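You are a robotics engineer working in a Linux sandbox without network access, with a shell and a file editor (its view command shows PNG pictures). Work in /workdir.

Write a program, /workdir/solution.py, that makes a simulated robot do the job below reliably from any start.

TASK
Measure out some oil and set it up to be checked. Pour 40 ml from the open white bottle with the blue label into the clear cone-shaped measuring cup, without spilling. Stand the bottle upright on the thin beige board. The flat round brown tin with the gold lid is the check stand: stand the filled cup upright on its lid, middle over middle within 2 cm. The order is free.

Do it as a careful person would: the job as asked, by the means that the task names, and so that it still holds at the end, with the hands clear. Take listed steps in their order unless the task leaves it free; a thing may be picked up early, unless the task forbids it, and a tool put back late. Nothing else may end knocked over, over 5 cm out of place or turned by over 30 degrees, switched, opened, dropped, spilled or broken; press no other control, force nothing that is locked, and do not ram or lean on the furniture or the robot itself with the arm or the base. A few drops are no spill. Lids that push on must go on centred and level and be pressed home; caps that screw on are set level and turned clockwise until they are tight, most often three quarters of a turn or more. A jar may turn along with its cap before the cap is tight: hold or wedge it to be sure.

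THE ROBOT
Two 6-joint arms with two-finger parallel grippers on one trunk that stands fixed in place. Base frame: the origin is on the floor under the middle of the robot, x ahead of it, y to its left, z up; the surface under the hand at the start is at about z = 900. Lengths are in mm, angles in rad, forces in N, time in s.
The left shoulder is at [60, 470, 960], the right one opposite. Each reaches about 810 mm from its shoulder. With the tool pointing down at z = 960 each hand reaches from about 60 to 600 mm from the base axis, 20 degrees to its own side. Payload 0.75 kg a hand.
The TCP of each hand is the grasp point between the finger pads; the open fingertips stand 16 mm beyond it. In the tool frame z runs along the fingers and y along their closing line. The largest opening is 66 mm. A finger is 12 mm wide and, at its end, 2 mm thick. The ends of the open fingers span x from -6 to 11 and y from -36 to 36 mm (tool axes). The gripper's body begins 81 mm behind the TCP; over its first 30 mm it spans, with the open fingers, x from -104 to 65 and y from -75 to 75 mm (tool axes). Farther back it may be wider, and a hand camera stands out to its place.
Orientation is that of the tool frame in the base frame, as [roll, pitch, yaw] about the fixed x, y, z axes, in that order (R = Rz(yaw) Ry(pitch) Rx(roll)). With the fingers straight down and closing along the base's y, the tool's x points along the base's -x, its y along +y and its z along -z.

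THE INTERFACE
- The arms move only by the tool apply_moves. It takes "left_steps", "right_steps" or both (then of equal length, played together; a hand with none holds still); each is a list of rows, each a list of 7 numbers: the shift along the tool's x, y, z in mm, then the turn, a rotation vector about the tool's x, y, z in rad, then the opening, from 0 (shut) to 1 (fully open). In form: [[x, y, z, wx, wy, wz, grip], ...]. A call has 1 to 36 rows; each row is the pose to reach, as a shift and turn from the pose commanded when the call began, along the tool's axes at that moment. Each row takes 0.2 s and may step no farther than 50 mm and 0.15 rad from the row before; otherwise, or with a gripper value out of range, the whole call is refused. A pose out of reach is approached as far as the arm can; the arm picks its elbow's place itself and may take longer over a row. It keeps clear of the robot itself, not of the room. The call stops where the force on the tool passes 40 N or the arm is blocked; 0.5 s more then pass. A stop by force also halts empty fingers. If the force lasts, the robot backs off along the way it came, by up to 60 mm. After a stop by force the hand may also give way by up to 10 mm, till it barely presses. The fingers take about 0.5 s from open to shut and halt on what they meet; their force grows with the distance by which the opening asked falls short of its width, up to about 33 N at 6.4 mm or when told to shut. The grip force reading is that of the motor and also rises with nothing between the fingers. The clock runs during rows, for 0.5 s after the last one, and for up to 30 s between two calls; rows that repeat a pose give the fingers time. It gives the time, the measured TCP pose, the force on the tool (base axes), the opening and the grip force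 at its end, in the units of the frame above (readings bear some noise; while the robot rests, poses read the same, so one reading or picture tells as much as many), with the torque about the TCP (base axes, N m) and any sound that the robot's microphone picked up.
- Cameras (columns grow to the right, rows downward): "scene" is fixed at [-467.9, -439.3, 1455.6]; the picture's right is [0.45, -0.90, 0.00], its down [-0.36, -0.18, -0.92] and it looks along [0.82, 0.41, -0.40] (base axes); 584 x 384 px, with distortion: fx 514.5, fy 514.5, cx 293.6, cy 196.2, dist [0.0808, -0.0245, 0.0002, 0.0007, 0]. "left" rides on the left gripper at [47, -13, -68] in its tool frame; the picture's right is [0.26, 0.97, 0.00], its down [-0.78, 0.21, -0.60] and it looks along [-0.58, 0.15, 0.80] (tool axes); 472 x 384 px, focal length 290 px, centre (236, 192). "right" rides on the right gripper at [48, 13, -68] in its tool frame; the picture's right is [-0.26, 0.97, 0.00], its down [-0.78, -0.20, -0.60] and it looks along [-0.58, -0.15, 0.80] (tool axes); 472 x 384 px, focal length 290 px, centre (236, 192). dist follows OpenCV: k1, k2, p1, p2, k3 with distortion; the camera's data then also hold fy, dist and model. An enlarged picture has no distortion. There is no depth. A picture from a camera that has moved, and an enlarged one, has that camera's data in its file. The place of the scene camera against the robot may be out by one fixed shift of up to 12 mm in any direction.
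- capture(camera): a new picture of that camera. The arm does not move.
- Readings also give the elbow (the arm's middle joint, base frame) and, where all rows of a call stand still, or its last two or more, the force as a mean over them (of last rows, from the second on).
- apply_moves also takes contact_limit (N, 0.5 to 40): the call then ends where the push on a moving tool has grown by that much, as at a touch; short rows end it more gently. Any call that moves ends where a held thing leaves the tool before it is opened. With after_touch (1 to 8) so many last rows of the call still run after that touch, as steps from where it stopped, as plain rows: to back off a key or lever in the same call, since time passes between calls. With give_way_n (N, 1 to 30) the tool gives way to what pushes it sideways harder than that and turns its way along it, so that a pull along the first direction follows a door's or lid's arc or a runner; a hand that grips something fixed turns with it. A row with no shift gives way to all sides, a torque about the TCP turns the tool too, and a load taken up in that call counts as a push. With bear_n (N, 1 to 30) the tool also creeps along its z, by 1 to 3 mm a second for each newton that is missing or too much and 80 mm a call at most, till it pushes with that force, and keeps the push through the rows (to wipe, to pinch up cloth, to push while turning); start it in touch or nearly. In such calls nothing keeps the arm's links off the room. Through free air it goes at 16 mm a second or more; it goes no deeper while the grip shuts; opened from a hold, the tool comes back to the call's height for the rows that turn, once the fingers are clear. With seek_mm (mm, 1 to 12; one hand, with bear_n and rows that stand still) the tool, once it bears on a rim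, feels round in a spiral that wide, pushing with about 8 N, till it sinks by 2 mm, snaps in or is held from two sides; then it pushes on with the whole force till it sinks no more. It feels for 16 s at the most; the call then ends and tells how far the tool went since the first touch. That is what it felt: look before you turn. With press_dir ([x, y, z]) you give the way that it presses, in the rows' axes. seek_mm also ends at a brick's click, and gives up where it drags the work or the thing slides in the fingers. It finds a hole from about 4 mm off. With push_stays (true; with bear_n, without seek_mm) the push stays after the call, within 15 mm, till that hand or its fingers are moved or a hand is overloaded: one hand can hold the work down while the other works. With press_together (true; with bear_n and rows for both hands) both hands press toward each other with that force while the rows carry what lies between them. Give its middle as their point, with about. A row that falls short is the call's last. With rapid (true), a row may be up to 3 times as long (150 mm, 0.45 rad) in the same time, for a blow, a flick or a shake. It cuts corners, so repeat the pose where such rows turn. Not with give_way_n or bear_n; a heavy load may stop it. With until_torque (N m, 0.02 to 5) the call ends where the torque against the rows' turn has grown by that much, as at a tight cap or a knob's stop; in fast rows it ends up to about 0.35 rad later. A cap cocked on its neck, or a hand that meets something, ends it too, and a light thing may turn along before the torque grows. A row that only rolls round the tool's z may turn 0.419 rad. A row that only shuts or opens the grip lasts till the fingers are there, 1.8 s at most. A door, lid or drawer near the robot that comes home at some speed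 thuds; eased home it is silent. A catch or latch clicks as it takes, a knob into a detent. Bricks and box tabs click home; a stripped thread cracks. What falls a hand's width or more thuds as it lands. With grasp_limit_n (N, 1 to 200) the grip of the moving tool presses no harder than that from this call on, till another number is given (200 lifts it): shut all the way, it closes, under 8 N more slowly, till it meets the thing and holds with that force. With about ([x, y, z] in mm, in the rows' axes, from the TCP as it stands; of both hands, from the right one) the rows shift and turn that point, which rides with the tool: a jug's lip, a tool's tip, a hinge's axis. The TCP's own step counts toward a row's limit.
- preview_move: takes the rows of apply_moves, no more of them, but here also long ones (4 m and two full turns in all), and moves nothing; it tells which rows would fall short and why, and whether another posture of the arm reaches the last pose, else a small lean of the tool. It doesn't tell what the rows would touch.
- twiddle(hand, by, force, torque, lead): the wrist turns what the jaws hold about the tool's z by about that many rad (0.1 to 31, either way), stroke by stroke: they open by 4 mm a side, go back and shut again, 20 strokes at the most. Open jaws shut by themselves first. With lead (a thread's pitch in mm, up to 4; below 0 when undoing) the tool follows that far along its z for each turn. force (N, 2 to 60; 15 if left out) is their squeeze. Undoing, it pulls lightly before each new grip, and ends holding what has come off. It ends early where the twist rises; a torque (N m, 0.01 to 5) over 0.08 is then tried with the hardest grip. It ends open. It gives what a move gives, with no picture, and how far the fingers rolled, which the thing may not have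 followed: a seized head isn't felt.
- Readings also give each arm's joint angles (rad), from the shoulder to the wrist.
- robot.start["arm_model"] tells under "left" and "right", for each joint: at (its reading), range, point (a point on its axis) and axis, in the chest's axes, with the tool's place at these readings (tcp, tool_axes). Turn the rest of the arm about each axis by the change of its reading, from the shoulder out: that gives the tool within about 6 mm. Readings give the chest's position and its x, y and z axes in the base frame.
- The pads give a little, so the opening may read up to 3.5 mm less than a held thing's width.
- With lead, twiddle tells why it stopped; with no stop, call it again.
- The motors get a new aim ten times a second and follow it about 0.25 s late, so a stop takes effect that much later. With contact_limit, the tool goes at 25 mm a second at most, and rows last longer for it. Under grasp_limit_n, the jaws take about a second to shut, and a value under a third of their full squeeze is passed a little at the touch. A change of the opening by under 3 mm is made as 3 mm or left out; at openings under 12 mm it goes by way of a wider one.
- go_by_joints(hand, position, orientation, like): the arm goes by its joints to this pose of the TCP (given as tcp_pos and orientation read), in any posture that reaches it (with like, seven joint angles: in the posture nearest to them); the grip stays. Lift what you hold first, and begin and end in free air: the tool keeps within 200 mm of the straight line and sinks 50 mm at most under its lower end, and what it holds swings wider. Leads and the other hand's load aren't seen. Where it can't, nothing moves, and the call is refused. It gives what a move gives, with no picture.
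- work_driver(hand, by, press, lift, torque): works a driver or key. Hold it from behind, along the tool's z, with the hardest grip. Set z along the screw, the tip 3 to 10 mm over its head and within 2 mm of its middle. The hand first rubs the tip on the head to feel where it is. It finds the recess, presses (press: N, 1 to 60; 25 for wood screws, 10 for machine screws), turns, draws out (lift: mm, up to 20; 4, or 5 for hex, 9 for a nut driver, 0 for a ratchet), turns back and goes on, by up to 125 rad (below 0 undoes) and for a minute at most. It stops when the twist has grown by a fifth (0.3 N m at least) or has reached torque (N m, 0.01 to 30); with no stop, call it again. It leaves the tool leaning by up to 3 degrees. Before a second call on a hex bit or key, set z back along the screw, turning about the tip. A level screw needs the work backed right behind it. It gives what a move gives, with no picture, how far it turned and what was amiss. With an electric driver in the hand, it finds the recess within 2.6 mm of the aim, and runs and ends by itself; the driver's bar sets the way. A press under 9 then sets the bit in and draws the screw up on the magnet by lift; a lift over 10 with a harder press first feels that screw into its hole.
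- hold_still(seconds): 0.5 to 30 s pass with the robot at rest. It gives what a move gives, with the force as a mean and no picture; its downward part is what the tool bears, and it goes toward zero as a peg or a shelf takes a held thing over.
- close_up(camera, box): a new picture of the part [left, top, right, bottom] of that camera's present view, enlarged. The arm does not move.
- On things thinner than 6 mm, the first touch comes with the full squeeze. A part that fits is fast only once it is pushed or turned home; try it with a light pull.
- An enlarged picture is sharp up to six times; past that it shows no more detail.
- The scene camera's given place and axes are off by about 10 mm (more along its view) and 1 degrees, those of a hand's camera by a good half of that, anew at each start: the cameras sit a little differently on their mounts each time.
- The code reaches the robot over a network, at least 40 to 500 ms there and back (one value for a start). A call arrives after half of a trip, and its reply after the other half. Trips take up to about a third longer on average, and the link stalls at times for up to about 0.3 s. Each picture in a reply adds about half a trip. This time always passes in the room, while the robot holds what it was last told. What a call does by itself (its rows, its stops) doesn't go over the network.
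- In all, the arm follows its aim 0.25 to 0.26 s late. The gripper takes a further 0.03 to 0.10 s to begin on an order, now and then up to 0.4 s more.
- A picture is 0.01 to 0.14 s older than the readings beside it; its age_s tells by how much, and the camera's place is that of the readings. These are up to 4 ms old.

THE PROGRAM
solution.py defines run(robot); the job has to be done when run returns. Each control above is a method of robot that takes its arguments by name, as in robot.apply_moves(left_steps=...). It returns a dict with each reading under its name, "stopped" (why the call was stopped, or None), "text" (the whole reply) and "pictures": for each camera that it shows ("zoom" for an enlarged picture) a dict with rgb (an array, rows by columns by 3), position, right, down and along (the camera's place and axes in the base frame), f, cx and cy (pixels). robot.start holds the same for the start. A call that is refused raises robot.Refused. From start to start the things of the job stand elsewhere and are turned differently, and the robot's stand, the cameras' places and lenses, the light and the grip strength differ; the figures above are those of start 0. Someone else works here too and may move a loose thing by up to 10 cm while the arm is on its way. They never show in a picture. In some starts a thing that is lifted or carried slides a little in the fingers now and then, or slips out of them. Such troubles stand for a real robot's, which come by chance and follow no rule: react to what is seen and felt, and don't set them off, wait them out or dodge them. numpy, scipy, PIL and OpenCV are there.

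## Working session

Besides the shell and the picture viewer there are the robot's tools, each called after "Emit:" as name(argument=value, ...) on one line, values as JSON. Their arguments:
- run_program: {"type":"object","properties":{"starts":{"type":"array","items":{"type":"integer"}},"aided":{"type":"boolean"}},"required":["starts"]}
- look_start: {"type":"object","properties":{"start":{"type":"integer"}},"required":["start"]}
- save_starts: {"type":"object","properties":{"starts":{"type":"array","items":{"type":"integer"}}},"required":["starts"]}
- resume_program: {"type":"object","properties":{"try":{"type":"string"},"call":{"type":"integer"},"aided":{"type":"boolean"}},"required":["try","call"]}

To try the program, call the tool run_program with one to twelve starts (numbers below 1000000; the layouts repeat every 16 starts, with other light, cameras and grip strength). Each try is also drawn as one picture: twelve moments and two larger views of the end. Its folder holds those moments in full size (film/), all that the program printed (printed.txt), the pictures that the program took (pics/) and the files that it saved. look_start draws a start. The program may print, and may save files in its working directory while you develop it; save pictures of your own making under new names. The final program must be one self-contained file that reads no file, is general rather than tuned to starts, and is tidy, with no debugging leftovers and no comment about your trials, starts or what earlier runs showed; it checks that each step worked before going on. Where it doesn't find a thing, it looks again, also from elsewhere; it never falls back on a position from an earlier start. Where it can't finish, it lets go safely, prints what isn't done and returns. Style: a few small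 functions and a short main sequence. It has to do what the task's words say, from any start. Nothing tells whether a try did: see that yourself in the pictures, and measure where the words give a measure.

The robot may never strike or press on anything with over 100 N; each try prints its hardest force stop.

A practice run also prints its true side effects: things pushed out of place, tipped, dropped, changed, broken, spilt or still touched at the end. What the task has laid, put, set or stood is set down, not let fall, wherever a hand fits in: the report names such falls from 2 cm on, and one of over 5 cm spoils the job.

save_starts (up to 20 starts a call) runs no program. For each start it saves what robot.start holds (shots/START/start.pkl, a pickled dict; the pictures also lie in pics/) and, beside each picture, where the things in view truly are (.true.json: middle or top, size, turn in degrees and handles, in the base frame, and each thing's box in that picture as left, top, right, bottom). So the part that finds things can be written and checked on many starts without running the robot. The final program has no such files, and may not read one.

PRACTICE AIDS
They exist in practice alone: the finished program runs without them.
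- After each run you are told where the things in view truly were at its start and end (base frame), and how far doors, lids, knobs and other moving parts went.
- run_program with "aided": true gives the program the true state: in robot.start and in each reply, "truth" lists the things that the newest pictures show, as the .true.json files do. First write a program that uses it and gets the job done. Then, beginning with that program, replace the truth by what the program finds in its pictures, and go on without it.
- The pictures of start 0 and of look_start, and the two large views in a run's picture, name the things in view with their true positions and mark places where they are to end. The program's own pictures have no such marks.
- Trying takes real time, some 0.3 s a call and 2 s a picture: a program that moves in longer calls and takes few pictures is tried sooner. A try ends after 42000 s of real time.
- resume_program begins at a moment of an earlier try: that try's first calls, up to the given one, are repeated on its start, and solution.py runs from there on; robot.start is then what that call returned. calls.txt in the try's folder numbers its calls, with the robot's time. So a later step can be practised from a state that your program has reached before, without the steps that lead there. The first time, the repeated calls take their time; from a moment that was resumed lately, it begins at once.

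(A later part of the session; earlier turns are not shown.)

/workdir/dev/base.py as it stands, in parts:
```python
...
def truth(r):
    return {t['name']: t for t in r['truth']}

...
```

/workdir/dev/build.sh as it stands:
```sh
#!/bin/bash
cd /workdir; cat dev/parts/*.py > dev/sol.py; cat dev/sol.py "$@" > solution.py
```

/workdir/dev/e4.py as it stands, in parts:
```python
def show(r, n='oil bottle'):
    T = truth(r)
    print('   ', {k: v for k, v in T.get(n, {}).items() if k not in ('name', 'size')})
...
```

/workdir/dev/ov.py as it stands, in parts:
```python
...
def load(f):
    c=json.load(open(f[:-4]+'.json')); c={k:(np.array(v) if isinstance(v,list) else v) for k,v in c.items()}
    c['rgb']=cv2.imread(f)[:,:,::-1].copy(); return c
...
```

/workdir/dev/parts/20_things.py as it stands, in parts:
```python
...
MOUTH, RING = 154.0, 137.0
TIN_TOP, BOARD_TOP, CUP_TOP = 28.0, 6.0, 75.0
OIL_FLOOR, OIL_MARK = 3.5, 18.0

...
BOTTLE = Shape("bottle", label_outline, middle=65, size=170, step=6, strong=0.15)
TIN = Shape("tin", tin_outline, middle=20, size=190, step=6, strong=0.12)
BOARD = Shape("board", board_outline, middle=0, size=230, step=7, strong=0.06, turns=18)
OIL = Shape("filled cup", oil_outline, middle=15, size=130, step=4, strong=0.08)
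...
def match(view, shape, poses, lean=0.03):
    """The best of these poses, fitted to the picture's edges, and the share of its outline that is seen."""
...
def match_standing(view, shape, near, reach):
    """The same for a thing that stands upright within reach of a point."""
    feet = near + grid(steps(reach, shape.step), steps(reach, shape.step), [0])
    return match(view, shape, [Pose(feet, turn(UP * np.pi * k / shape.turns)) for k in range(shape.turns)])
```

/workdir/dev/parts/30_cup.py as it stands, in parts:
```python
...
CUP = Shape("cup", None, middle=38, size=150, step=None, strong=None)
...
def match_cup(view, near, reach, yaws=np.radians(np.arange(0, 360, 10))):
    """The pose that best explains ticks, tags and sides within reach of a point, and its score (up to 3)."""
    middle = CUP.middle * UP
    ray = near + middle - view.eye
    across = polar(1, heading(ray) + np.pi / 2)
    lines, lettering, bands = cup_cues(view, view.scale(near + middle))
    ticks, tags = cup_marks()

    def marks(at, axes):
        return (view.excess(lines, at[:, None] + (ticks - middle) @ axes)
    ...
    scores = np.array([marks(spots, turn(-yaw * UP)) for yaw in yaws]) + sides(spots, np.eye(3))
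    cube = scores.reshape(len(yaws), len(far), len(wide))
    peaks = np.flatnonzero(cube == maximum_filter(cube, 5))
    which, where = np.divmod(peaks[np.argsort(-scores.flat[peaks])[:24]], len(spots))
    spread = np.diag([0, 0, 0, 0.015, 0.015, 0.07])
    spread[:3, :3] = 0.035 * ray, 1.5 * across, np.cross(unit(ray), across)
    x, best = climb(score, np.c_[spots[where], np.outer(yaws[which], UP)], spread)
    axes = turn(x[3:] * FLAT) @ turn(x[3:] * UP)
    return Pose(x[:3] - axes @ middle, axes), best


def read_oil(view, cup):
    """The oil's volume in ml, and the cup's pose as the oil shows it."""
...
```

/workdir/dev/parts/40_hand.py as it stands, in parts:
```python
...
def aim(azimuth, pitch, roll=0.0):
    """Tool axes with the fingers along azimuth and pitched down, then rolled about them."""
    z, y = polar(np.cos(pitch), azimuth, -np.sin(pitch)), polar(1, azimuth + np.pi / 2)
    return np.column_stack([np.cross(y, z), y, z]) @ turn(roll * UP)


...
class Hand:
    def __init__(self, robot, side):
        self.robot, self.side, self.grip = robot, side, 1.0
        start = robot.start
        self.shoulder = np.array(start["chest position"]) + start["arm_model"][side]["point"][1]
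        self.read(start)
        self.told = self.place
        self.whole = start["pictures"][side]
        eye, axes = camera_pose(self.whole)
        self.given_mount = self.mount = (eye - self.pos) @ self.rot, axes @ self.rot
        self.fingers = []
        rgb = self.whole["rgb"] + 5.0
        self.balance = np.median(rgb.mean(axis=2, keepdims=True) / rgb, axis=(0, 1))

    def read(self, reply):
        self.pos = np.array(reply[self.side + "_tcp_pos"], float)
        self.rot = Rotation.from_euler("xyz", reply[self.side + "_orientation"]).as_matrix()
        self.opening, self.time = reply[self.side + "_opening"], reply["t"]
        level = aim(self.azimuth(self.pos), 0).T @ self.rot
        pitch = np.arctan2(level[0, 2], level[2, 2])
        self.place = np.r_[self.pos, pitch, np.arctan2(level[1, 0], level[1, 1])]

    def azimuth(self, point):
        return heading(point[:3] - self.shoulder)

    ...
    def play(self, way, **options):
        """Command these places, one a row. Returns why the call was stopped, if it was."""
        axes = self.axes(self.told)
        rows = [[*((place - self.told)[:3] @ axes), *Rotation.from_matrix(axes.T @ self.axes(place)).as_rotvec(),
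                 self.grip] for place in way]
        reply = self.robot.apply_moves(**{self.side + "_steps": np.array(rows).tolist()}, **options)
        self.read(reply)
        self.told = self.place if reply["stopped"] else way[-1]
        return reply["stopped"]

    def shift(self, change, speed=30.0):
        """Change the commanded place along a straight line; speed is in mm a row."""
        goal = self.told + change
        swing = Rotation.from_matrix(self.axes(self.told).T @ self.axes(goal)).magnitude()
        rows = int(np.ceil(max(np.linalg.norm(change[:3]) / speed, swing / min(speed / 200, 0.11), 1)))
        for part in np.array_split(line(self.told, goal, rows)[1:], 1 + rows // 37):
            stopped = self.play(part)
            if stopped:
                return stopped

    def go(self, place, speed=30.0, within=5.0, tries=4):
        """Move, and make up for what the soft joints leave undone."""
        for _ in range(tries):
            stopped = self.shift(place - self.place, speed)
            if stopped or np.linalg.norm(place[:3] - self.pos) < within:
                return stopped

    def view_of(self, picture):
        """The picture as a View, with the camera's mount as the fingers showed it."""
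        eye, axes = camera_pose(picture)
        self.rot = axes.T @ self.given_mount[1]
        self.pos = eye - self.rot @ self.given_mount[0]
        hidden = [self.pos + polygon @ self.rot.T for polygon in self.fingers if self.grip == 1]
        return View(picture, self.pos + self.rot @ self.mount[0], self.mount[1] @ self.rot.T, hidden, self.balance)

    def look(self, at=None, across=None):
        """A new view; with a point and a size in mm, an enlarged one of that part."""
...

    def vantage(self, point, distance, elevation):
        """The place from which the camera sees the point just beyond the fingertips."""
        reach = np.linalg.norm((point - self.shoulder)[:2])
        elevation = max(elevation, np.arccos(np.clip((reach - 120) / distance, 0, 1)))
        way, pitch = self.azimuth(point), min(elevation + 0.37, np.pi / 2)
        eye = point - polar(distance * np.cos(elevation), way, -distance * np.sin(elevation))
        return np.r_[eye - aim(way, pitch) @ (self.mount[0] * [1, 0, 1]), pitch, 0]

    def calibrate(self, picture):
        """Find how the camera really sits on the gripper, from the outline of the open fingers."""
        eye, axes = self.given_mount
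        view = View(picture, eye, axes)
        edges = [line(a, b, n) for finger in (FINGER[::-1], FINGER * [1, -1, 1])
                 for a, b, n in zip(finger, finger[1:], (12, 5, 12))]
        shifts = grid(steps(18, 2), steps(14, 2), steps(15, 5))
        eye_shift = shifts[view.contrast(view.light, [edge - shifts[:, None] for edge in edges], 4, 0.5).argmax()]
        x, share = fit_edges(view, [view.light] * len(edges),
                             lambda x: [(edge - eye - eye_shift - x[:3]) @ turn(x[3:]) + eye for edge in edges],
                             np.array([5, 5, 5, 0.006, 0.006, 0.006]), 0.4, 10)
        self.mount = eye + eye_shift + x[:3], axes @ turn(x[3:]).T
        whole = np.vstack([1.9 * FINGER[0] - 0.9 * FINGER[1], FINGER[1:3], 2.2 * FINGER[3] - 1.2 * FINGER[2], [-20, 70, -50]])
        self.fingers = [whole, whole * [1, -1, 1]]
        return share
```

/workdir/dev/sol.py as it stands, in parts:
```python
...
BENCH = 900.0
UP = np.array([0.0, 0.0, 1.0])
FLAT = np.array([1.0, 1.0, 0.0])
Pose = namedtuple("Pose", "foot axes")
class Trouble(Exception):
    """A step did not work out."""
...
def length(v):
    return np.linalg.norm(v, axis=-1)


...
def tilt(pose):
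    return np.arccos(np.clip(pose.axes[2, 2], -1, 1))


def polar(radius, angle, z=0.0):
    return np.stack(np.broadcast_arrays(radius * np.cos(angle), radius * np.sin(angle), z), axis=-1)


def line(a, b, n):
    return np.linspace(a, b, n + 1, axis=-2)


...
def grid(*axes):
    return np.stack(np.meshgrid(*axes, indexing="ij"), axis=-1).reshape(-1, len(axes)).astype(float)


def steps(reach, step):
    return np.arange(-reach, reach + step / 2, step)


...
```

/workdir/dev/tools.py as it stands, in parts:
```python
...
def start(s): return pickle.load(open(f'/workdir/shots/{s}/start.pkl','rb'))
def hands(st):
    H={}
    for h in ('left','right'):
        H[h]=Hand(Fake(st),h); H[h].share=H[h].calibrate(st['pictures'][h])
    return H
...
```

View /workdir/dev/v.png

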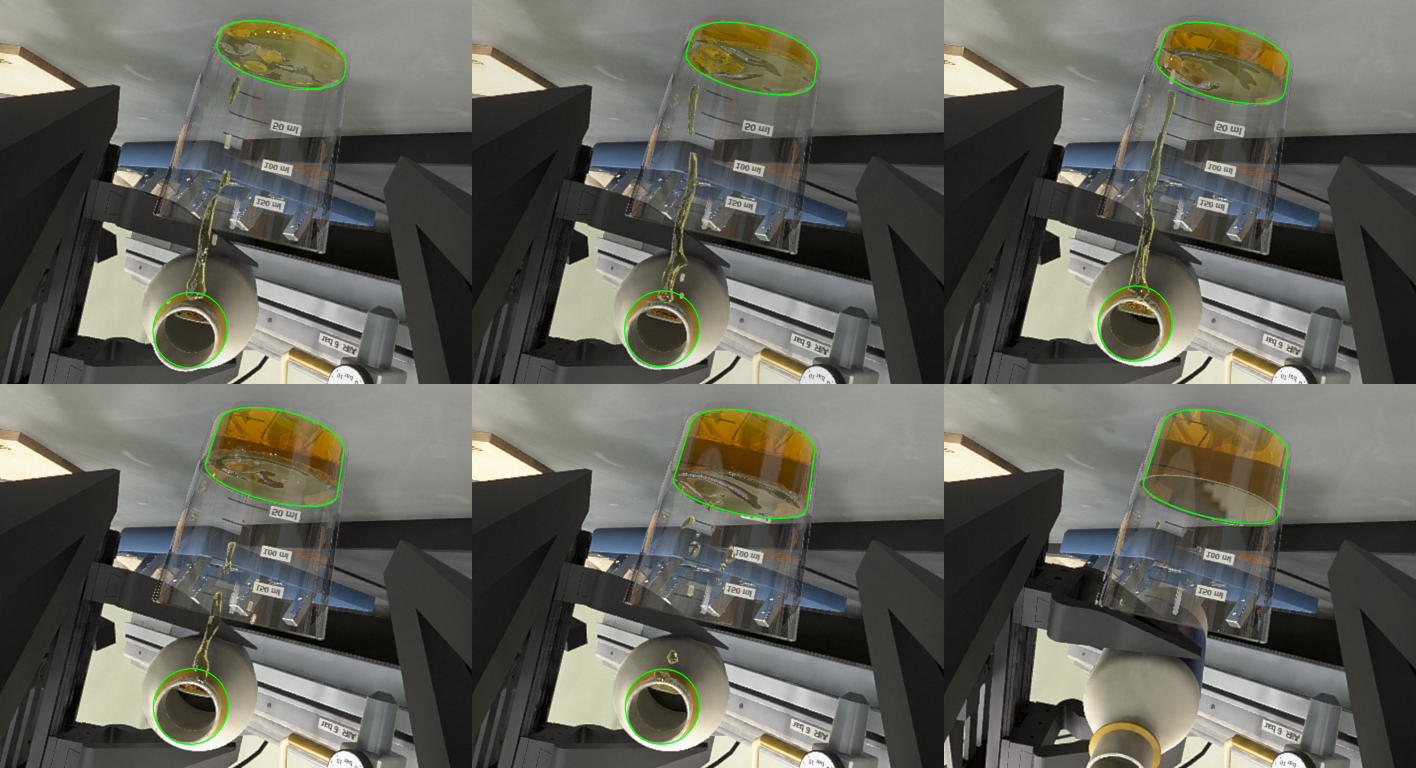

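```bash
cd /workdir; python - <<'E'
p='dev/parts/20_things.py'; s=open(p).read()
s=s.replace("OIL_FLOOR, OIL_MARK = 3.5, 18.0","OIL_FLOOR, OIL_MARK = 1.1, 18.0")
open(p,'w').write(s)
p='dev/parts/30_cup.py'; s=open(p).read()
s=s.replace("and its score (up to 3).","and how well it does (about 1 if clearly).")
s=s.replace("    return Pose(x[:3] - axes @ middle, axes), best\n","    return Pose(x[:3] - axes @ middle, axes), best / 2\n")
open(p,'w').write(s)
p='dev/parts/40_hand.py'; s=open(p).read()
a=s.index("    def go(self"); b=s.index("    def view_of")
s=s[:a]+'''    def go(self, place, speed=30.0, within=6.0):
        """Move, and make up for what the soft joints leave undone; a miss to the side counts threefold."""
        for _ in range(6):
            self.shift(place - self.place, speed)
            if length((place[:3] - self.pos) @ aim(self.azimuth(place), 0) * [1, 3, 1]) < within:
                return

    def squeeze(self, force):
        """Shut the fingers with this force; with none, open them."""
        self.grip = float(not force)
        self.play([self.told], grasp_limit_n=force or 200)

    def backed(self, place, distance):
        """The place this far back along the fingers, or as far as the arm folds."""
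        room = (length((place[:3] - self.shoulder) * FLAT) - 205) / np.cos(place[3])
        return place - np.r_[min(distance, room) * self.axes(place)[:, 2], 0, 0]

    def placing(self, point, goal, pitch, roll=0.0):
        """The place at which this point of the tool's frame comes to the goal."""
        place = np.r_[goal, pitch, roll]
        for _ in range(3):
            place[:3] = goal - self.axes(place) @ point
        return place

'''+s[b:]
a=s.index("    def vantage"); b=s.index("    def calibrate")
s=s[:a]+'''    def vantage(self, point, away, height):
        """The place from which the camera, this far away and this high, sees a spot just under the fingertips."""
        reach, way = length((point - self.shoulder) * FLAT), self.azimuth(point)
        radius = np.clip(reach - away, 120, 480)
        pitch = min(np.arctan2(height, reach - radius) + 0.37, np.pi / 2)
        return self.placing(self.mount[0] * [1, 0, 1], self.shoulder * FLAT + polar(radius, way, BENCH + height), pitch)

'''+s[b:]
s=s.replace('''one a row. Returns why the call was stopped, if it was."""''','''one a row."""''')
s=s.replace('''        return reply["stopped"]
''','''        if reply["stopped"]:
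            raise Trouble(f"the {self.side} arm stopped: {reply['stopped']}")
''')
s=s.replace('''            stopped = self.play(part)
            if stopped:
                return stopped
''','''            self.play(part)
''')
s=s.replace("        self.told = self.place\n        self.whole","        self.told = self.home = self.place\n        self.load = None\n        self.whole")
s=s.replace("        self.fingers = []\n","")
s=s.replace("axis=(0, 1))\n\n    def read","axis=(0, 1))\n        self.calibrate(self.whole)\n\n    def read")
open(p,'w').write(s)
E
cat > dev/parts/50_job.py <<'E'


# ---------------------------------------------------------------- finding things

MIDDLE = np.array([400.0, 0.0, BENCH])


def sight(hand, shape, near, reach, least=0.6):
    """The thing's pose, if the hand's camera shows it standing within reach of a point."""
    view = hand.look(near + shape.middle * UP, shape.size + 2 * reach)
    pose, share = match_cup(view, near, reach) if shape is CUP else match_standing(view, shape, near, reach)
    return pose if share > least else None


def resight(hand, shape, near, reach, least=0.6):
    pose = sight(hand, shape, near, reach, least)
    if not pose:
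        raise Trouble(f"the {shape.name} is no longer where it was")
    return pose


def find(hand, shape, guess=MIDDLE):
    """Search the bench outward from a guess, and confirm what is seen from closer by."""
    guess = guess * FLAT + BENCH * UP
    spots = grid([280, 400, 520], steps(400, 200), [BENCH])
    costs = length((spots - guess) * [3, 1, 0]) + 0.5 * length(spots - hand.shoulder)
    for spot in [guess, *(spot for spot in spots[costs.argsort()] if length(spot - guess) > 50)]:
        hand.go(hand.vantage(spot, 290, 300), speed=45, within=60)
        pose = sight(hand, shape, spot, 150, least=0.45)
        if pose:
            hand.go(hand.vantage(pose.foot, 240, 230), within=40)
            pose = sight(hand, shape, pose.foot, 45)
        if pose:
            return pose.foot
    raise Trouble(f"the {shape.name} is not to be seen")


# ---------------------------------------------------------------- taking, carrying and setting down

Grasp = namedtuple("Grasp", "shape height pitch force")
Load = namedtuple("Load", "grasp pose width")  # the pose is in the tool's frame

BOTTLE_GRASP, CUP_GRASP = Grasp(BOTTLE, 80, 0.2, 28), Grasp(OIL, 32, 0.95, 14)
PADS = np.array([4.5, 0.0, 0.0])
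RISE = np.array([0.0, 0.0, 1.0, 0.0, 0.0])


def held(hand):
    return Pose(hand.pos + hand.rot @ hand.load.pose.foot, hand.rot @ hand.load.pose.axes)


def in_tool(hand, pose):
    return Pose((pose.foot - hand.pos) @ hand.rot, hand.rot.T @ pose.axes)


def bringing(hand, goal, height=0.0, roll=0.0):
    """The place at which the held thing's axis, at this height over its foot, comes to the goal."""
    foot, axes = hand.load.pose
    return hand.placing(foot + height * axes[:, 2], goal, hand.load.grasp.pitch, roll)


def check_hold(hand):
    """Make sure that the thing still sits well in the fingers, and note how."""
    grasp, expected = hand.load.grasp, held(hand)
    feet = expected.foot + grid(steps(4, 2), steps(4, 2), steps(20, 2))
    pose, share = match(hand.look(), grasp.shape, [Pose(feet, expected.axes)], lean=0.08)
    height = (hand.pos - pose.foot) @ pose.axes[:, 2]
    if abs(hand.opening - hand.load.width) > 5 or share < 0.25 or abs(height - grasp.height) > 18:
        raise Trouble(f"the {grasp.shape.name} has slipped")
    hand.load = hand.load._replace(pose=in_tool(hand, pose))


def take(hand, grasp, foot):
    """Come up to the thing along the fingers, looking again on the way, grip it and lift it."""
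    for back, speed, within, reach in (110, 30, 15, 40), (70, 15, 8, 16), (36, 12, 5, 12), (18, 8, 4, 0), (0, 6, 5, 0):
        hand.go(hand.backed(hand.placing(PADS, foot + grasp.height * UP, grasp.pitch), back), speed, within)
        if reach:
            foot = resight(hand, grasp.shape, foot, reach, least=0.35).foot
    hand.squeeze(grasp.force)
    hand.load = Load(grasp, in_tool(hand, Pose(foot, np.eye(3))), hand.opening)
    if hand.opening < 45:
        raise Trouble(f"the fingers missed the {grasp.shape.name}")
    hand.go(hand.place + 40 * RISE, speed=10, within=10)
    check_hold(hand)


def carry(hand, place):
    """Take the load there, swinging the arm where it is drawn in the most."""
    near, far = sorted((hand.pos, place[:3]), key=lambda point: length((point - hand.shoulder) * FLAT))
    corner = hand.shoulder * FLAT + polar(length((near - hand.shoulder) * FLAT), hand.azimuth(far), max(near[2], far[2]))
    hand.go(np.r_[corner, place[3:]], speed=15, within=25)
    hand.go(place, speed=15, within=10)
    check_hold(hand)


def watch(watcher, hand):
    """Where the other hand's camera sees the held thing."""
    shape, expected = hand.load.grasp.shape, held(hand)
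    view = watcher.look(expected.foot + shape.middle * expected.axes[:, 2], shape.size + 100)
    feet = expected.foot + grid(*[steps(48, shape.step)] * 3)
    pose, share = match(view, shape, [Pose(feet, expected.axes)])
    if share < 0.4:
        raise Trouble(f"the {shape.name} is not to be seen in the hand")
    return pose


def lower(hand, gap):
    """Let the load down, about this far, until the hand no longer follows."""
    deepest = hand.pos[2] - gap - 30
    while hand.pos[2] > deepest + 45 and hand.told[2] > deepest - 20:
        hand.shift((deepest + 40 - hand.pos[2]) * RISE, speed=10)
    stalled = 0
    while stalled < 3 and hand.pos[2] > deepest:
        before = hand.pos[2]
        hand.shift(-4 * RISE)
        stalled = stalled + 1 if before - hand.pos[2] < 1.6 else 0
    hand.shift(8 * RISE)


def release(hand):
    """Open the fingers and take them clear."""
    hand.squeeze(None)
    hand.load = None
    hand.go(hand.backed(hand.place, 75), speed=10, within=25)
    hand.go(hand.place + (BENCH + 230 - hand.pos[2]) * RISE, within=40)


def stand(hand, watcher, base, near, top, tolerance):
    """Stand the load on the middle of the base, as the other hand's camera shows the two."""
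    shape = hand.load.grasp.shape
    carry(hand, bringing(hand, near * FLAT + (BENCH + top + 30) * UP))
    watcher.go(watcher.vantage(near, 300, 260), speed=45, within=40)
    reach = 140
    for _ in range(6):
        near = resight(watcher, base, near, reach, least=0.45).foot
        thing = watch(watcher, hand).foot
        miss, reach = near + top * UP - thing, 20
        if length(miss * FLAT) < 4:
            break
        hand.go(hand.place + np.r_[miss * FLAT, 0, 0], speed=10, within=5)
    lower(hand, -miss[2])
    release(hand)
    miss = resight(watcher, shape, thing + miss[2] * UP, 30, 0.45).foot - resight(watcher, base, near, 20, 0.35).foot
    if length(miss * FLAT) > tolerance:
        raise Trouble(f"the {shape.name} stands off the middle of the {base.name}")


# ---------------------------------------------------------------- pouring

DOSE = 40.0
TIP = np.radians([0.0, 0.0, 0.0, 0.0, -1.0])


def gauge(watcher, cup):
    return read_oil(watcher.look(cup.foot + 75 * UP, 200), cup)[0]


def trickle(hand, watcher, cup, volume):
    """Tip on while the oil runs too slowly and back while it runs too fast, until the dose is nearly in."""
    gain = 0.0
    while volume + gain < DOSE - 0.5:
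        if hand.place[4] < -2.0:
            raise Trouble("no more oil comes")
        wanted = np.clip((DOSE - volume) / 4, 0.8, 5)
        hand.shift(np.clip(0.25 * (wanted - gain) + 0.08 * wanted, -1.5, 1.0) * TIP)
        before, volume = volume, gauge(watcher, cup)
        gain = max(volume - before, 0)


def pour(hand, watcher, cup):
    """Bring the bottle's mouth over the cup and fill that up to the dose."""
    def over(foot):
        return bringing(hand, foot + 122 * UP, MOUTH + 2, -np.pi / 2) * [1, 1, 1, 1, 0]

    aside = np.r_[polar(45, hand.azimuth(cup.foot) - np.pi / 2), 0, 0]
    carry(hand, over(cup.foot) + aside)
    cup = resight(watcher, CUP, cup.foot, 12)
    place = over(cup.foot + held(hand).foot - watch(watcher, hand).foot)
    hand.go(place + aside, speed=10)
    try:
        hand.go(place + 50 * TIP, speed=15, within=5)
        volume = gauge(watcher, cup)
        while volume < DOSE - 1.5:
            trickle(hand, watcher, cup, volume)
            hand.shift(-6 * TIP)
            hand.robot.hold_still(seconds=2)
            volume = gauge(watcher, cup)
            if volume < DOSE - 1.5:
                hand.shift(5 * TIP)
    finally:
        hand.shift((np.degrees(hand.told[4]) + 40) * TIP, speed=15)
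        hand.go(place + aside, speed=15, within=15)
    return volume


# ---------------------------------------------------------------- the job

def run(robot):
    left, right = Hand(robot, "left"), Hand(robot, "right")
    tin, board = find(left, TIN), find(right, BOARD)
    cup = find(left, CUP)
    left.go(left.vantage(cup, 205, 95))
    cup = resight(left, CUP, cup, 30)
    take(right, BOTTLE_GRASP, find(right, BOTTLE))
    print(pour(right, left, cup))
    left.go(left.vantage(cup.foot, 240, 230), within=40)
    stand(right, left, BOARD, board, BOARD_TOP, 25)
    right.go(right.home, speed=45, within=60)
    take(left, CUP_GRASP, find(left, OIL, cup.foot))
    stand(left, right, TIN, tin, TIN_TOP, 14)
E
cat > dev/spy.py <<'E'


# ---- development only: record everything
import pickle as _pk, sys as _sys, traceback as _tb, time as _time
_NAMES = {'bottle': 'oil bottle', 'cup': 'measuring cup', 'filled cup': 'measuring cup', 'board': 'batch board', 'tin': 'wax tin'}
def _stack():
    f, out = _sys._getframe(1), []
    while f:
        n = f.f_code.co_name
        if n == 'run': break
        if n not in ('f', 'w', 'play', 'shift', 'look', '_stack', '<genexpr>', 'resight'): out.append(n)
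        f = f.f_back
    return '/'.join(out[::-1])
class Spy:
    def __init__(s, robot):
        s.r, s.start, s.Refused, s.log = robot, robot.start, robot.Refused, []
        s.log.append(dict(call='start', tag='', kw={}, r=robot.start))
        s.truth = {t['name']: t for t in robot.start.get('truth', [])}
        s.t = 0
    def __getattr__(s, n):
        def f(**kw):
            r = getattr(s.r, n)(**kw)
            s.log.append(dict(call=n, tag=_stack(), kw=kw, r={k: v for k, v in r.items() if k != 'text' or r['stopped']}))
            s.truth.update({t['name']: t for t in r.get('truth', [])}); s.t = r.get('t', s.t)
            return r
        return f
    def save(s):
        _pk.dump(s.log, open('log.pkl', 'wb'))
    def foot(s, n):
        t = s.truth.get(_NAMES[n])
        return np.array([*t['centre'][:2], t['foot_top_z'][0]]) if t else np.full(3, np.nan)
_job = run
def run(robot):
    np.set_printoptions(precision=1, suppress=True, linewidth=170)
    spy = Spy(robot); G = globals()
    def say(*a): print(f'{len(spy.log)-1:3d} {spy.t:6.1f}', _stack().replace('/say', ''), *a)
    def wrap(name, show):
        g = G[name]
        def w(*a, **k):
            r = g(*a, **k); show(r, *a, **k); return r
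        G[name] = w
    def note(shape, r):
        spy.log[-1].setdefault('fits', []).append((shape, tuple(r[0]), r[1]))
        print(f'{len(spy.log)-1:3d} {spy.t:6.1f}', spy.log[-1]['tag'], shape, f'{r[1]:.2f}', r[0].foot, 'err', r[0].foot - spy.foot(shape), f'tilt {np.degrees(tilt(r[0])):.1f}')
    wrap('match', lambda r, view, shape, *a, **k: note(shape.name, r))
    wrap('match_cup', lambda r, *a, **k: note('cup', r))
    def oil(r, view, cup):
        spy.log[-1]['oil'] = (r[0], tuple(r[1]), tuple(cup))
        m = [e for e in spy.log if 'right_joint angles' in e['r']][-1]['r']
        print(f'{len(spy.log)-1:3d} {spy.t:6.1f} oil {r[0]:.1f}', r[1].foot - cup.foot, 'q7 %.1f' % np.degrees(m['right_joint angles'][-1]))
    wrap('read_oil', oil)
    try:
        _job(spy)
    except Exception:
        _tb.print_exc(file=_sys.stdout)
    finally:
        spy.save()
E
sed -i 's/H\[h\]=Hand(Fake(st),h); H\[h\].share=H\[h\].calibrate(st\[.pictures.\]\[h\])/H[h]=Hand(Fake(st),h)/' dev/tools.py
dev/build.sh dev/spy.py; python -c "import solution"
```

```text
(no output)
```

Emit:
run_program(starts=[0], aided=true)

```text
start 0: the program ran to its end; ended at 33 s after 22 calls; force stops 0; side effects: none; picture: runs/014_start0/film.png
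truly, at the start (base frame, mm): oil bottle middle [431.0, -173.0, 979.0], turned -139.0 degrees; measuring cup middle [458.0, -52.0, 938.0], turned -107.0 degrees; batch board middle [297.0, -383.0, 903.0], turned 90.0 degrees; wax tin middle [356.0, 172.0, 914.0], turned -110.0 degrees; lid middle [300.0, -130.0, 908.0], turned -90.0 degrees; hinge arm middle [547.0, -329.0, 940.0], turned to -0.0 degrees (shut 0.0, open 100.0); second cup bit middle [396.0, 809.0, 1102.0], turned to 0.0 degrees (shut 0.0, open 360.0); hinge arm middle [547.0, -411.0, 940.0], turned to -0.0 degrees (shut 0.0, open 100.0); second boring head middle [394.0, 809.0, 1290.0], slid to -0.0 (shut 0.0, open 192.0); cup hinge middle [565.0, -328.0, 910.0], turned -88.0 degrees; cup hinge middle [565.0, -412.0, 910.0], turned -93.0 degrees; hinge arm middle [625.0, -329.0, 940.0], turned to -0.0 degrees (shut 0.0, open 100.0); hinge arm middle [625.0, -412.0, 940.0], turned to -0.0 degrees (shut 0.0, open 100.0); door panel middle [644.0, 328.0, 963.0], turned -90.0 degrees; cup hinge middle [643.0, -328.0, 910.0], turned -86.0 degrees; door panel middle [644.0, 331.0, 945.0], turned -91.0 degrees
truly, at the end (base frame, mm): oil bottle middle [431.0, -173.0, 979.0], turned -139.0 degrees; measuring cup middle [458.0, -52.0, 938.0], turned -107.0 degrees; batch board middle [297.0, -383.0, 903.0], turned 90.0 degrees; wax tin middle [356.0, 172.0, 914.0], turned -110.0 degrees; lid middle [300.0, -130.0, 908.0], turned -90.0 degrees; bored door panel middle [640.0, -65.0, 909.0], turned -89.0 degrees; hinge arm middle [547.0, -411.0, 940.0], turned to -0.0 degrees (shut 0.0, open 100.0); hinge arm middle [547.0, -329.0, 940.0], turned to -0.0 degrees (shut 0.0, open 100.0); cup hinge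 middle [565.0, -412.0, 910.0], turned -93.0 degrees; door panel middle [644.0, 328.0, 963.0], turned -90.0 degrees; cup hinge middle [565.0, -328.0, 910.0], turned -88.0 degrees; door panel middle [644.0, 331.0, 945.0], turned -91.0 degrees; door panel middle [645.0, 337.0, 927.0], turned -89.0 degrees; door panel middle [645.0, 340.0, 909.0], turned -90.0 degrees; hinge arm middle [625.0, -412.0, 940.0], turned to -0.0 degrees (shut 0.0, open 100.0); hinge arm middle [625.0, -329.0, 940.0], turned to -0.0 degrees (shut 0.0, open 100.0)
truly, parts that move: hinge arm turns from 0 (shut) to 100 (open) degrees: -0 at the start, -0 to -0 on the way, -0 at the end; second cup bit turns from 0 (shut) to 360 (open) degrees: 0 at the start, 0 to 0 on the way, 0 at the end; hinge arm turns from 0 (shut) to 100 (open) degrees: -0 at the start, -0 to -0 on the way, -0 at the end; second boring head slides from 0 (shut) to 192 (open) mm: -0 at the start, -0 to -0 on the way, -0 at the end; hinge arm turns from 0 (shut) to 100 (open) degrees: -0 at the start, -0 to -0 on the way, -0 at the end; hinge arm turns from 0 (shut) to 100 (open) degrees: -0 at the start, -0 to -0 on the way, -0 at the end; emergency stop button slides from 0 (shut) to 12 (open) mm: 0 at the start, 0 to 0 on the way, 0 at the end
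  2    2.9 find/sight tin 0.22 [ 488.7 -124.1  899. ] err [ 132.7 -296.1   -1. ] tilt 1.4
  4    5.1 find/sight tin 0.72 [347.3 175.9 890.3] err [-8.7  3.9 -9.7] tilt 1.2
  6    7.2 find/sight tin 0.80 [350.9 176.6 890. ] err [ -5.1   4.6 -10. ] tilt 2.1
  8   10.6 find/sight board 0.31 [ 516.1 -139.5  916.4] err [219.1 243.5  16.4] tilt 3.3
 10   13.1 find/sight board 0.29 [ 538.4 -135.4  904.3] err [241.4 247.6   4.3] tilt 2.2
 12   15.8 find/sight board 0.60 [ 294.4 -383.1  897.9] err [-2.6 -0.1 -2.1] tilt 0.5
 14   18.2 find/sight board 0.98 [ 294.8 -386.1  897. ] err [-2.2 -3.1 -3. ] tilt 1.1
 16   20.5 find/sight cup 0.57 [446.2 -38.8 896.4] err [-11.8  13.2  -3.6] tilt 1.9
 18   27.7 find/sight cup 1.01 [453.1 -42.2 894.5] err [-4.9  9.8 -5.5] tilt 1.4
 21   31.8 sight cup 0.89 [461.6 -42.5 892.9] err [ 3.6  9.5 -7.1] tilt 0.6
Traceback (most recent call last):
  File "solution.py", line 735, in run
    _job(spy)
    ~~~~^^^^^
  File "solution.py", line 676, in run
    take(right, BOTTLE_GRASP, find(right, BOTTLE))
                              ~~~~^^^^^^^^^^^^^^^
  File "solution.py", line 500, in find
    hand.go(hand.vantage(spot, 290, 300), speed=45, within=60)
    ~~~~~~~^^^^^^^^^^^^^^^^^^^^^^^^^^^^^^^^^^^^^^^^^^^^^^^^^^^
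  File "solution.py", line 410, in go
    self.shift(place - self.place, speed)
    ~~~~~~~~~~^^^^^^^^^^^^^^^^^^^^^^^^^^^
  File "solution.py", line 405, in shift
    self.play(part)
    ~~~~~~~~~^^^^^^
  File "solution.py", line 393, in play
    reply = self.robot.apply_moves(**{self.side + "_steps": np.array(rows).tolist()}, **options)
  File "solution.py", line 704, in f
    r = getattr(s.r, n)(**kw)
Refused: row 1 steps farther than a row can; nothing moved
```

```bash
cd /workdir; python - <<'E'
p='dev/parts/40_hand.py'; s=open(p).read()
a=s.index("        goal = self.told + change"); b=s.index("        for part in np.array_split(line(self.told")
s=s[:a]+'''        goal = self.told + change
        turns = Rotation.from_matrix([self.axes(place) for place in line(self.told, goal, 20)])
        swing = 20 * (turns[:-1].inv() * turns[1:]).magnitude().max()
        rows = int(np.ceil(max(length(change[:3]) / speed, swing / min(speed / 200, 0.13), 1)))
'''+s[b:]
open(p,'w').write(s)
E
dev/build.sh dev/spy.py; wc -l dev/parts/*
```

```text
  151 dev/parts/10_vision.py
   79 dev/parts/20_things.py
  108 dev/parts/30_cup.py
  135 dev/parts/40_hand.py
  210 dev/parts/50_job.py
  683 total
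```

Emit:
run_program(starts=[0], aided=true)

```text
start 0: the program ran to its end; ended at 58 s after 39 calls; force stops 0; side effects: oil bottle is still touched; picture: runs/015_start0/film.png
truly, at the start (base frame, mm): oil bottle middle [431.0, -173.0, 979.0], turned -139.0 degrees; measuring cup middle [458.0, -52.0, 938.0], turned -107.0 degrees; batch board middle [297.0, -383.0, 903.0], turned 90.0 degrees; wax tin middle [356.0, 172.0, 914.0], turned -110.0 degrees; lid middle [300.0, -130.0, 908.0], turned -90.0 degrees; hinge arm middle [547.0, -329.0, 940.0], turned to -0.0 degrees (shut 0.0, open 100.0); second cup bit middle [396.0, 809.0, 1102.0], turned to 0.0 degrees (shut 0.0, open 360.0); hinge arm middle [547.0, -411.0, 940.0], turned to -0.0 degrees (shut 0.0, open 100.0); second boring head middle [394.0, 809.0, 1290.0], slid to -0.0 (shut 0.0, open 192.0); cup hinge middle [565.0, -328.0, 910.0], turned -88.0 degrees; cup hinge middle [565.0, -412.0, 910.0], turned -93.0 degrees; hinge arm middle [625.0, -329.0, 940.0], turned to -0.0 degrees (shut 0.0, open 100.0); hinge arm middle [625.0, -412.0, 940.0], turned to -0.0 degrees (shut 0.0, open 100.0); door panel middle [644.0, 328.0, 963.0], turned -90.0 degrees; cup hinge middle [643.0, -328.0, 910.0], turned -86.0 degrees; door panel middle [644.0, 331.0, 945.0], turned -91.0 degrees
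truly, at the end (base frame, mm): oil bottle middle [432.0, -170.0, 979.0], turned -138.0 degrees; measuring cup middle [458.0, -52.0, 938.0], turned -107.0 degrees; batch board middle [297.0, -383.0, 903.0], turned 90.0 degrees; wax tin middle [356.0, 172.0, 914.0], turned -110.0 degrees; lid middle [300.0, -130.0, 908.0], turned -90.0 degrees; hinge arm middle [547.0, -329.0, 940.0], turned to -0.0 degrees (shut 0.0, open 100.0); cup hinge middle [565.0, -328.0, 910.0], turned -88.0 degrees; bored door panel middle [640.0, -65.0, 909.0], turned -89.0 degrees; hinge arm middle [625.0, -329.0, 940.0], turned to -0.0 degrees (shut 0.0, open 100.0); hinge arm middle [547.0, -411.0, 940.0], turned to -0.0 degrees (shut 0.0, open 100.0); cup hinge middle [643.0, -328.0, 910.0], turned -86.0 degrees; cup hinge middle [565.0, -412.0, 910.0], turned -93.0 degrees; hinge arm middle [625.0, -412.0, 940.0], turned to -0.0 degrees (shut 0.0, open 100.0); hinge tray middle [655.0, -370.0, 914.0], turned -90.0 degrees; cup hinge middle [643.0, -412.0, 910.0], turned -90.0 degrees; cup hinge middle [721.0, -328.0, 910.0], turned -92.0 degrees
truly, parts that move: hinge arm turns from 0 (shut) to 100 (open) degrees: -0 at the start, -0 to -0 on the way, -0 at the end; second cup bit turns from 0 (shut) to 360 (open) degrees: 0 at the start, 0 to 0 on the way, 0 at the end; hinge arm turns from 0 (shut) to 100 (open) degrees: -0 at the start, -0 to -0 on the way, -0 at the end; second boring head slides from 0 (shut) to 192 (open) mm: -0 at the start, -0 to -0 on the way, -0 at the end; hinge arm turns from 0 (shut) to 100 (open) degrees: -0 at the start, -0 to -0 on the way, -0 at the end; hinge arm turns from 0 (shut) to 100 (open) degrees: -0 at the start, -0 to -0 on the way, -0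 at the end; emergency stop button slides from 0 (shut) to 12 (open) mm: 0 at the start, 0 to 0 on the way, 0 at the end; drill head switch turns from 0 (shut) to 90 (open) degrees: 0 at the start, 0 to 0 on the way, 0 at the end
  2    2.9 find/sight tin 0.22 [ 488.7 -124.1  899. ] err [ 132.7 -296.1   -1. ] tilt 1.4
  4    5.1 find/sight tin 0.70 [347.3 176.2 890.3] err [-8.7  4.2 -9.7] tilt 1.3
  6    7.2 find/sight tin 0.83 [351.2 176.6 890. ] err [ -4.8   4.6 -10. ] tilt 2.1
  8   10.4 find/sight board 0.29 [ 515.6 -139.4  917.6] err [218.6 243.6  17.6] tilt 3.3
 10   12.9 find/sight board 0.31 [ 536.7 -135.8  905.6] err [239.7 247.2   5.6] tilt 2.2
 12   15.6 find/sight board 0.60 [ 294.3 -383.1  897.8] err [-2.7 -0.1 -2.2] tilt 0.5
 14   17.9 find/sight board 0.96 [ 294.9 -386.2  896.9] err [-2.1 -3.2 -3.1] tilt 1.2
 16   20.1 find/sight cup 0.62 [454.4 -48.9 884.8] err [ -3.6   3.1 -15.2] tilt 2.3
 18   27.8 find/sight cup 1.10 [452.7 -42.3 895. ] err [-5.3  9.7 -5. ] tilt 1.8
 21   31.6 sight cup 0.91 [461.1 -42.1 893.3] err [ 3.1  9.9 -6.7] tilt 0.2
 23   35.4 find/sight bottle 0.07 [435.7 146.9 904.6] err [  4.7 319.9   4.6] tilt 0.3
 25   37.6 find/sight bottle 0.84 [ 436.2 -176.7  894. ] err [ 5.2 -3.7 -6. ] tilt 1.1
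 27   39.9 find/sight bottle 0.70 [ 431.4 -178.1  900. ] err [ 0.4 -5.1  0. ] tilt 1.0
 29   42.9 take/sight bottle 0.57 [ 431.8 -174.6  900.5] err [ 0.8 -1.6  0.5] tilt 2.2
 32   46.0 take/sight bottle 0.57 [ 430.6 -174.9  900.9] err [-0.4 -1.9  0.9] tilt 2.4
 34   48.0 take/sight bottle 0.50 [ 430.6 -174.5  901.4] err [-0.4 -1.5  1.4] tilt 2.3
Traceback (most recent call last):
  File "solution.py", line 736, in run
    _job(spy)
    ~~~~^^^^^
  File "solution.py", line 677, in run
    take(right, BOTTLE_GRASP, find(right, BOTTLE))
    ~~~~^^^^^^^^^^^^^^^^^^^^^^^^^^^^^^^^^^^^^^^^^^
  File "solution.py", line 556, in take
    hand.go(hand.place + 40 * RISE, speed=10, within=10)
    ~~~~~~~^^^^^^^^^^^^^^^^^^^^^^^^^^^^^^^^^^^^^^^^^^^^^
  File "solution.py", line 411, in go
    self.shift(place - self.place, speed)
    ~~~~~~~~~~^^^^^^^^^^^^^^^^^^^^^^^^^^^
  File "solution.py", line 406, in shift
    self.play(part)
    ~~~~~~~~~^^^^^^
  File "solution.py", line 397, in play
    raise Trouble(f"the {self.side} arm stopped: {reply['stopped']}")
<run_path>.Trouble: the right arm stopped: stopped in row 2 (right hand): the held thing left the tool; the commanded pose is now the measured one
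```

```bash
cd /workdir; cat > dev/moves.py <<'E'
import sys; from tools import *
log=pickle.load(open(glob.glob(f'/workdir/runs/{sys.argv[1]}*')[0]+'/log.pkl','rb')); a=int(sys.argv[2]); b=int(sys.argv[3]) if len(sys.argv)>3 else len(log)
H=hands(log[0]['r']); np.set_printoptions(precision=1)
for i,e in list(enumerate(log))[a:b+1]:
    if e['call']!='apply_moves': print(i,e['tag'],e['call']); continue
    s='left' if 'left_steps' in e['kw'] else 'right'; r=e['r']; h=H[s]; h.read(r); rows=e['kw'][s+'_steps']
    print(i,'%.1f'%r['t'],e['tag'],s[0],len(rows),np.array(rows[-1][:3]),'->',h.pos,np.degrees(h.place[3:]),'op',h.opening,r[s+'_gripper_force'],'F',np.array(r[s+'_wrist_force']),r['stopped'] or '',r.get('sound') or r.get('sounds') or '')
E
cd dev; python moves.py 015 26; ls ../runs/015_start0/ ../runs/015_start0/film; tail -5 ../runs/015_start0/calls.txt | cut -c1-400; python - <<'E'
import pickle
log=pickle.load(open('/workdir/runs/015_start0/log.pkl','rb'))
print(log[-1]['r']['text']); print(log[-1]['r'].keys())
E
```

```text
26 39.9 find/go r 4 [-51.7  -6.2  99.3] -> [ 298.5 -284.3 1091.3] [64.7 -0. ] op 66.0 0.1 F [ 0.2 -0.1  8.3]  
27 find/sight close_up
28 42.9 take/go r 8 [-22.    2.  103.6] -> [ 350.6 -243.1 1006.1] [11.7  0.1] op 66.0 0.0 F [ 2.6 -0.1  7.8]  
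29 take/sight close_up
30 44.9 take/go r 3 [-0.9  3.5 39.1] -> [ 375.8 -220.4  992.1] [12.3 -0.2] op 66.0 0.1 F [-8.5 -6.6  2.5]  
31 46.0 take/go r 1 [-7.5  1.   3.1] -> [ 379.  -216.5  998.3] [11.4 -0.2] op 66.0 0.0 F [-7.9 -8.6  2.9]  
32 take/sight close_up
33 48.0 take/go r 3 [-0.4  0.4 32.4] -> [ 403.5 -196.5  992.5] [11.5 -0.1] op 66.0 0.1 F [-8.5 -9.1  3.9]  
34 take/sight close_up
35 50.1 take/go r 3 [-0.5  0.2 18.4] -> [ 418.  -184.7  991.5] [11.2 -0. ] op 66.0 0.1 F [-9.6 -7.9  1.2]  
36 51.8 take/go r 4 [ 2.3  0.  17.9] -> [ 431.4 -173.7  984.8] [11.5  0. ] op 66.0 0.1 F [-9.2 -9.   3.2]  
37 53.4 take/squeeze r 1 [0. 0. 0.] -> [ 431.7 -172.8  985.2] [11.4  0. ] op 56.1 25.1 F [-7.8 -6.1  2.9]  
38 55.1 take/go r 4 [-39.2   0.3  -7.9] -> [ 431.5 -172.8 1006.1] [13.5  0.1] op 55.8 24.8 F [ -1.1  -1.7 -13.7]  
39 57.8 take/go r 2 [-18.8   0.   -3.6] -> [ 433.9 -172.1 1033.2] [10.5  0.1] op 34.2 25.2 F [ 0.5  0.  -2.5] stopped in row 2 (right hand): the held thing left the tool; the commanded pose is now the measured one 
../runs/015_start0/:
calls.txt
film
film.png
log.pkl
pics
printed.txt
solution.py

../runs/015_start0/film:
00_0s.png
01_5s.png
02_10s.png
03_10s.png
04_16s.png
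05_28s.png
06_35s.png
07_43s.png
08_48s.png
09_48s.png
10_53s.png
11_58s.png
35 50.1 s apply_moves
36 51.8 s apply_moves
37 53.4 s apply_moves
38 55.1 s apply_moves
39 57.8 s apply_moves
t: 57.8
left_tcp_pos: [376.1, 59.8, 973.0]
left_orientation: [3.133, 0.761, 2.227]
left_wrist_force: [-3.4, 5.3, -1.6]
left_ft_torque: [-0.18, -0.14, -0.01]
left_opening: 66.0
left_gripper_force: 0.1
left_joint angles: [0.918, 0.168, 0.0, 1.843, -0.03, 0.37, 0.028]
left_elbow: [125.9, 382.9, 1246.1]
right_tcp_pos: [433.9, -172.1, 1033.2]
right_orientation: [3.131, 1.387, -2.48]
right_wrist_force: [0.5, 0.0, -2.5]
right_ft_torque: [0.14, -0.27, 0.04]
right_opening: 34.2
right_gripper_force: 25.2
right_joint angles: [0.674, -0.028, 0.0, 2.293, 0.005, -0.51, -0.003]
right_elbow: [100.0, -438.1, 1261.6]
right joints allow a turn about the tool's z of: [2.967, -2.967]
chest position: [-0.1, -0.0, 960.1]
chest axes: [[1.0, 0.0, 0.0], [0.0, 1.0, 0.0], [0.0, 0.0, 1.0]]
stopped in row 2 (right hand): the held thing left the tool; the commanded pose is now the measured one
dict_keys(['stopped', 'text', 't', 'left_tcp_pos', 'left_orientation', 'left_wrist_force', 'left_ft_torque', 'left_opening', 'left_gripper_force', 'left_joint angles', 'left_elbow', 'right_tcp_pos', 'right_orientation', 'right_wrist_force', 'right_ft_torque', 'right_opening', 'right_gripper_force', 'right_joint angles', 'right_elbow', "right joints allow a turn about the tool's z of", 'chest position', 'chest axes', 'stopped in row 2 (right hand)', 'truth', 'pictures'])
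```

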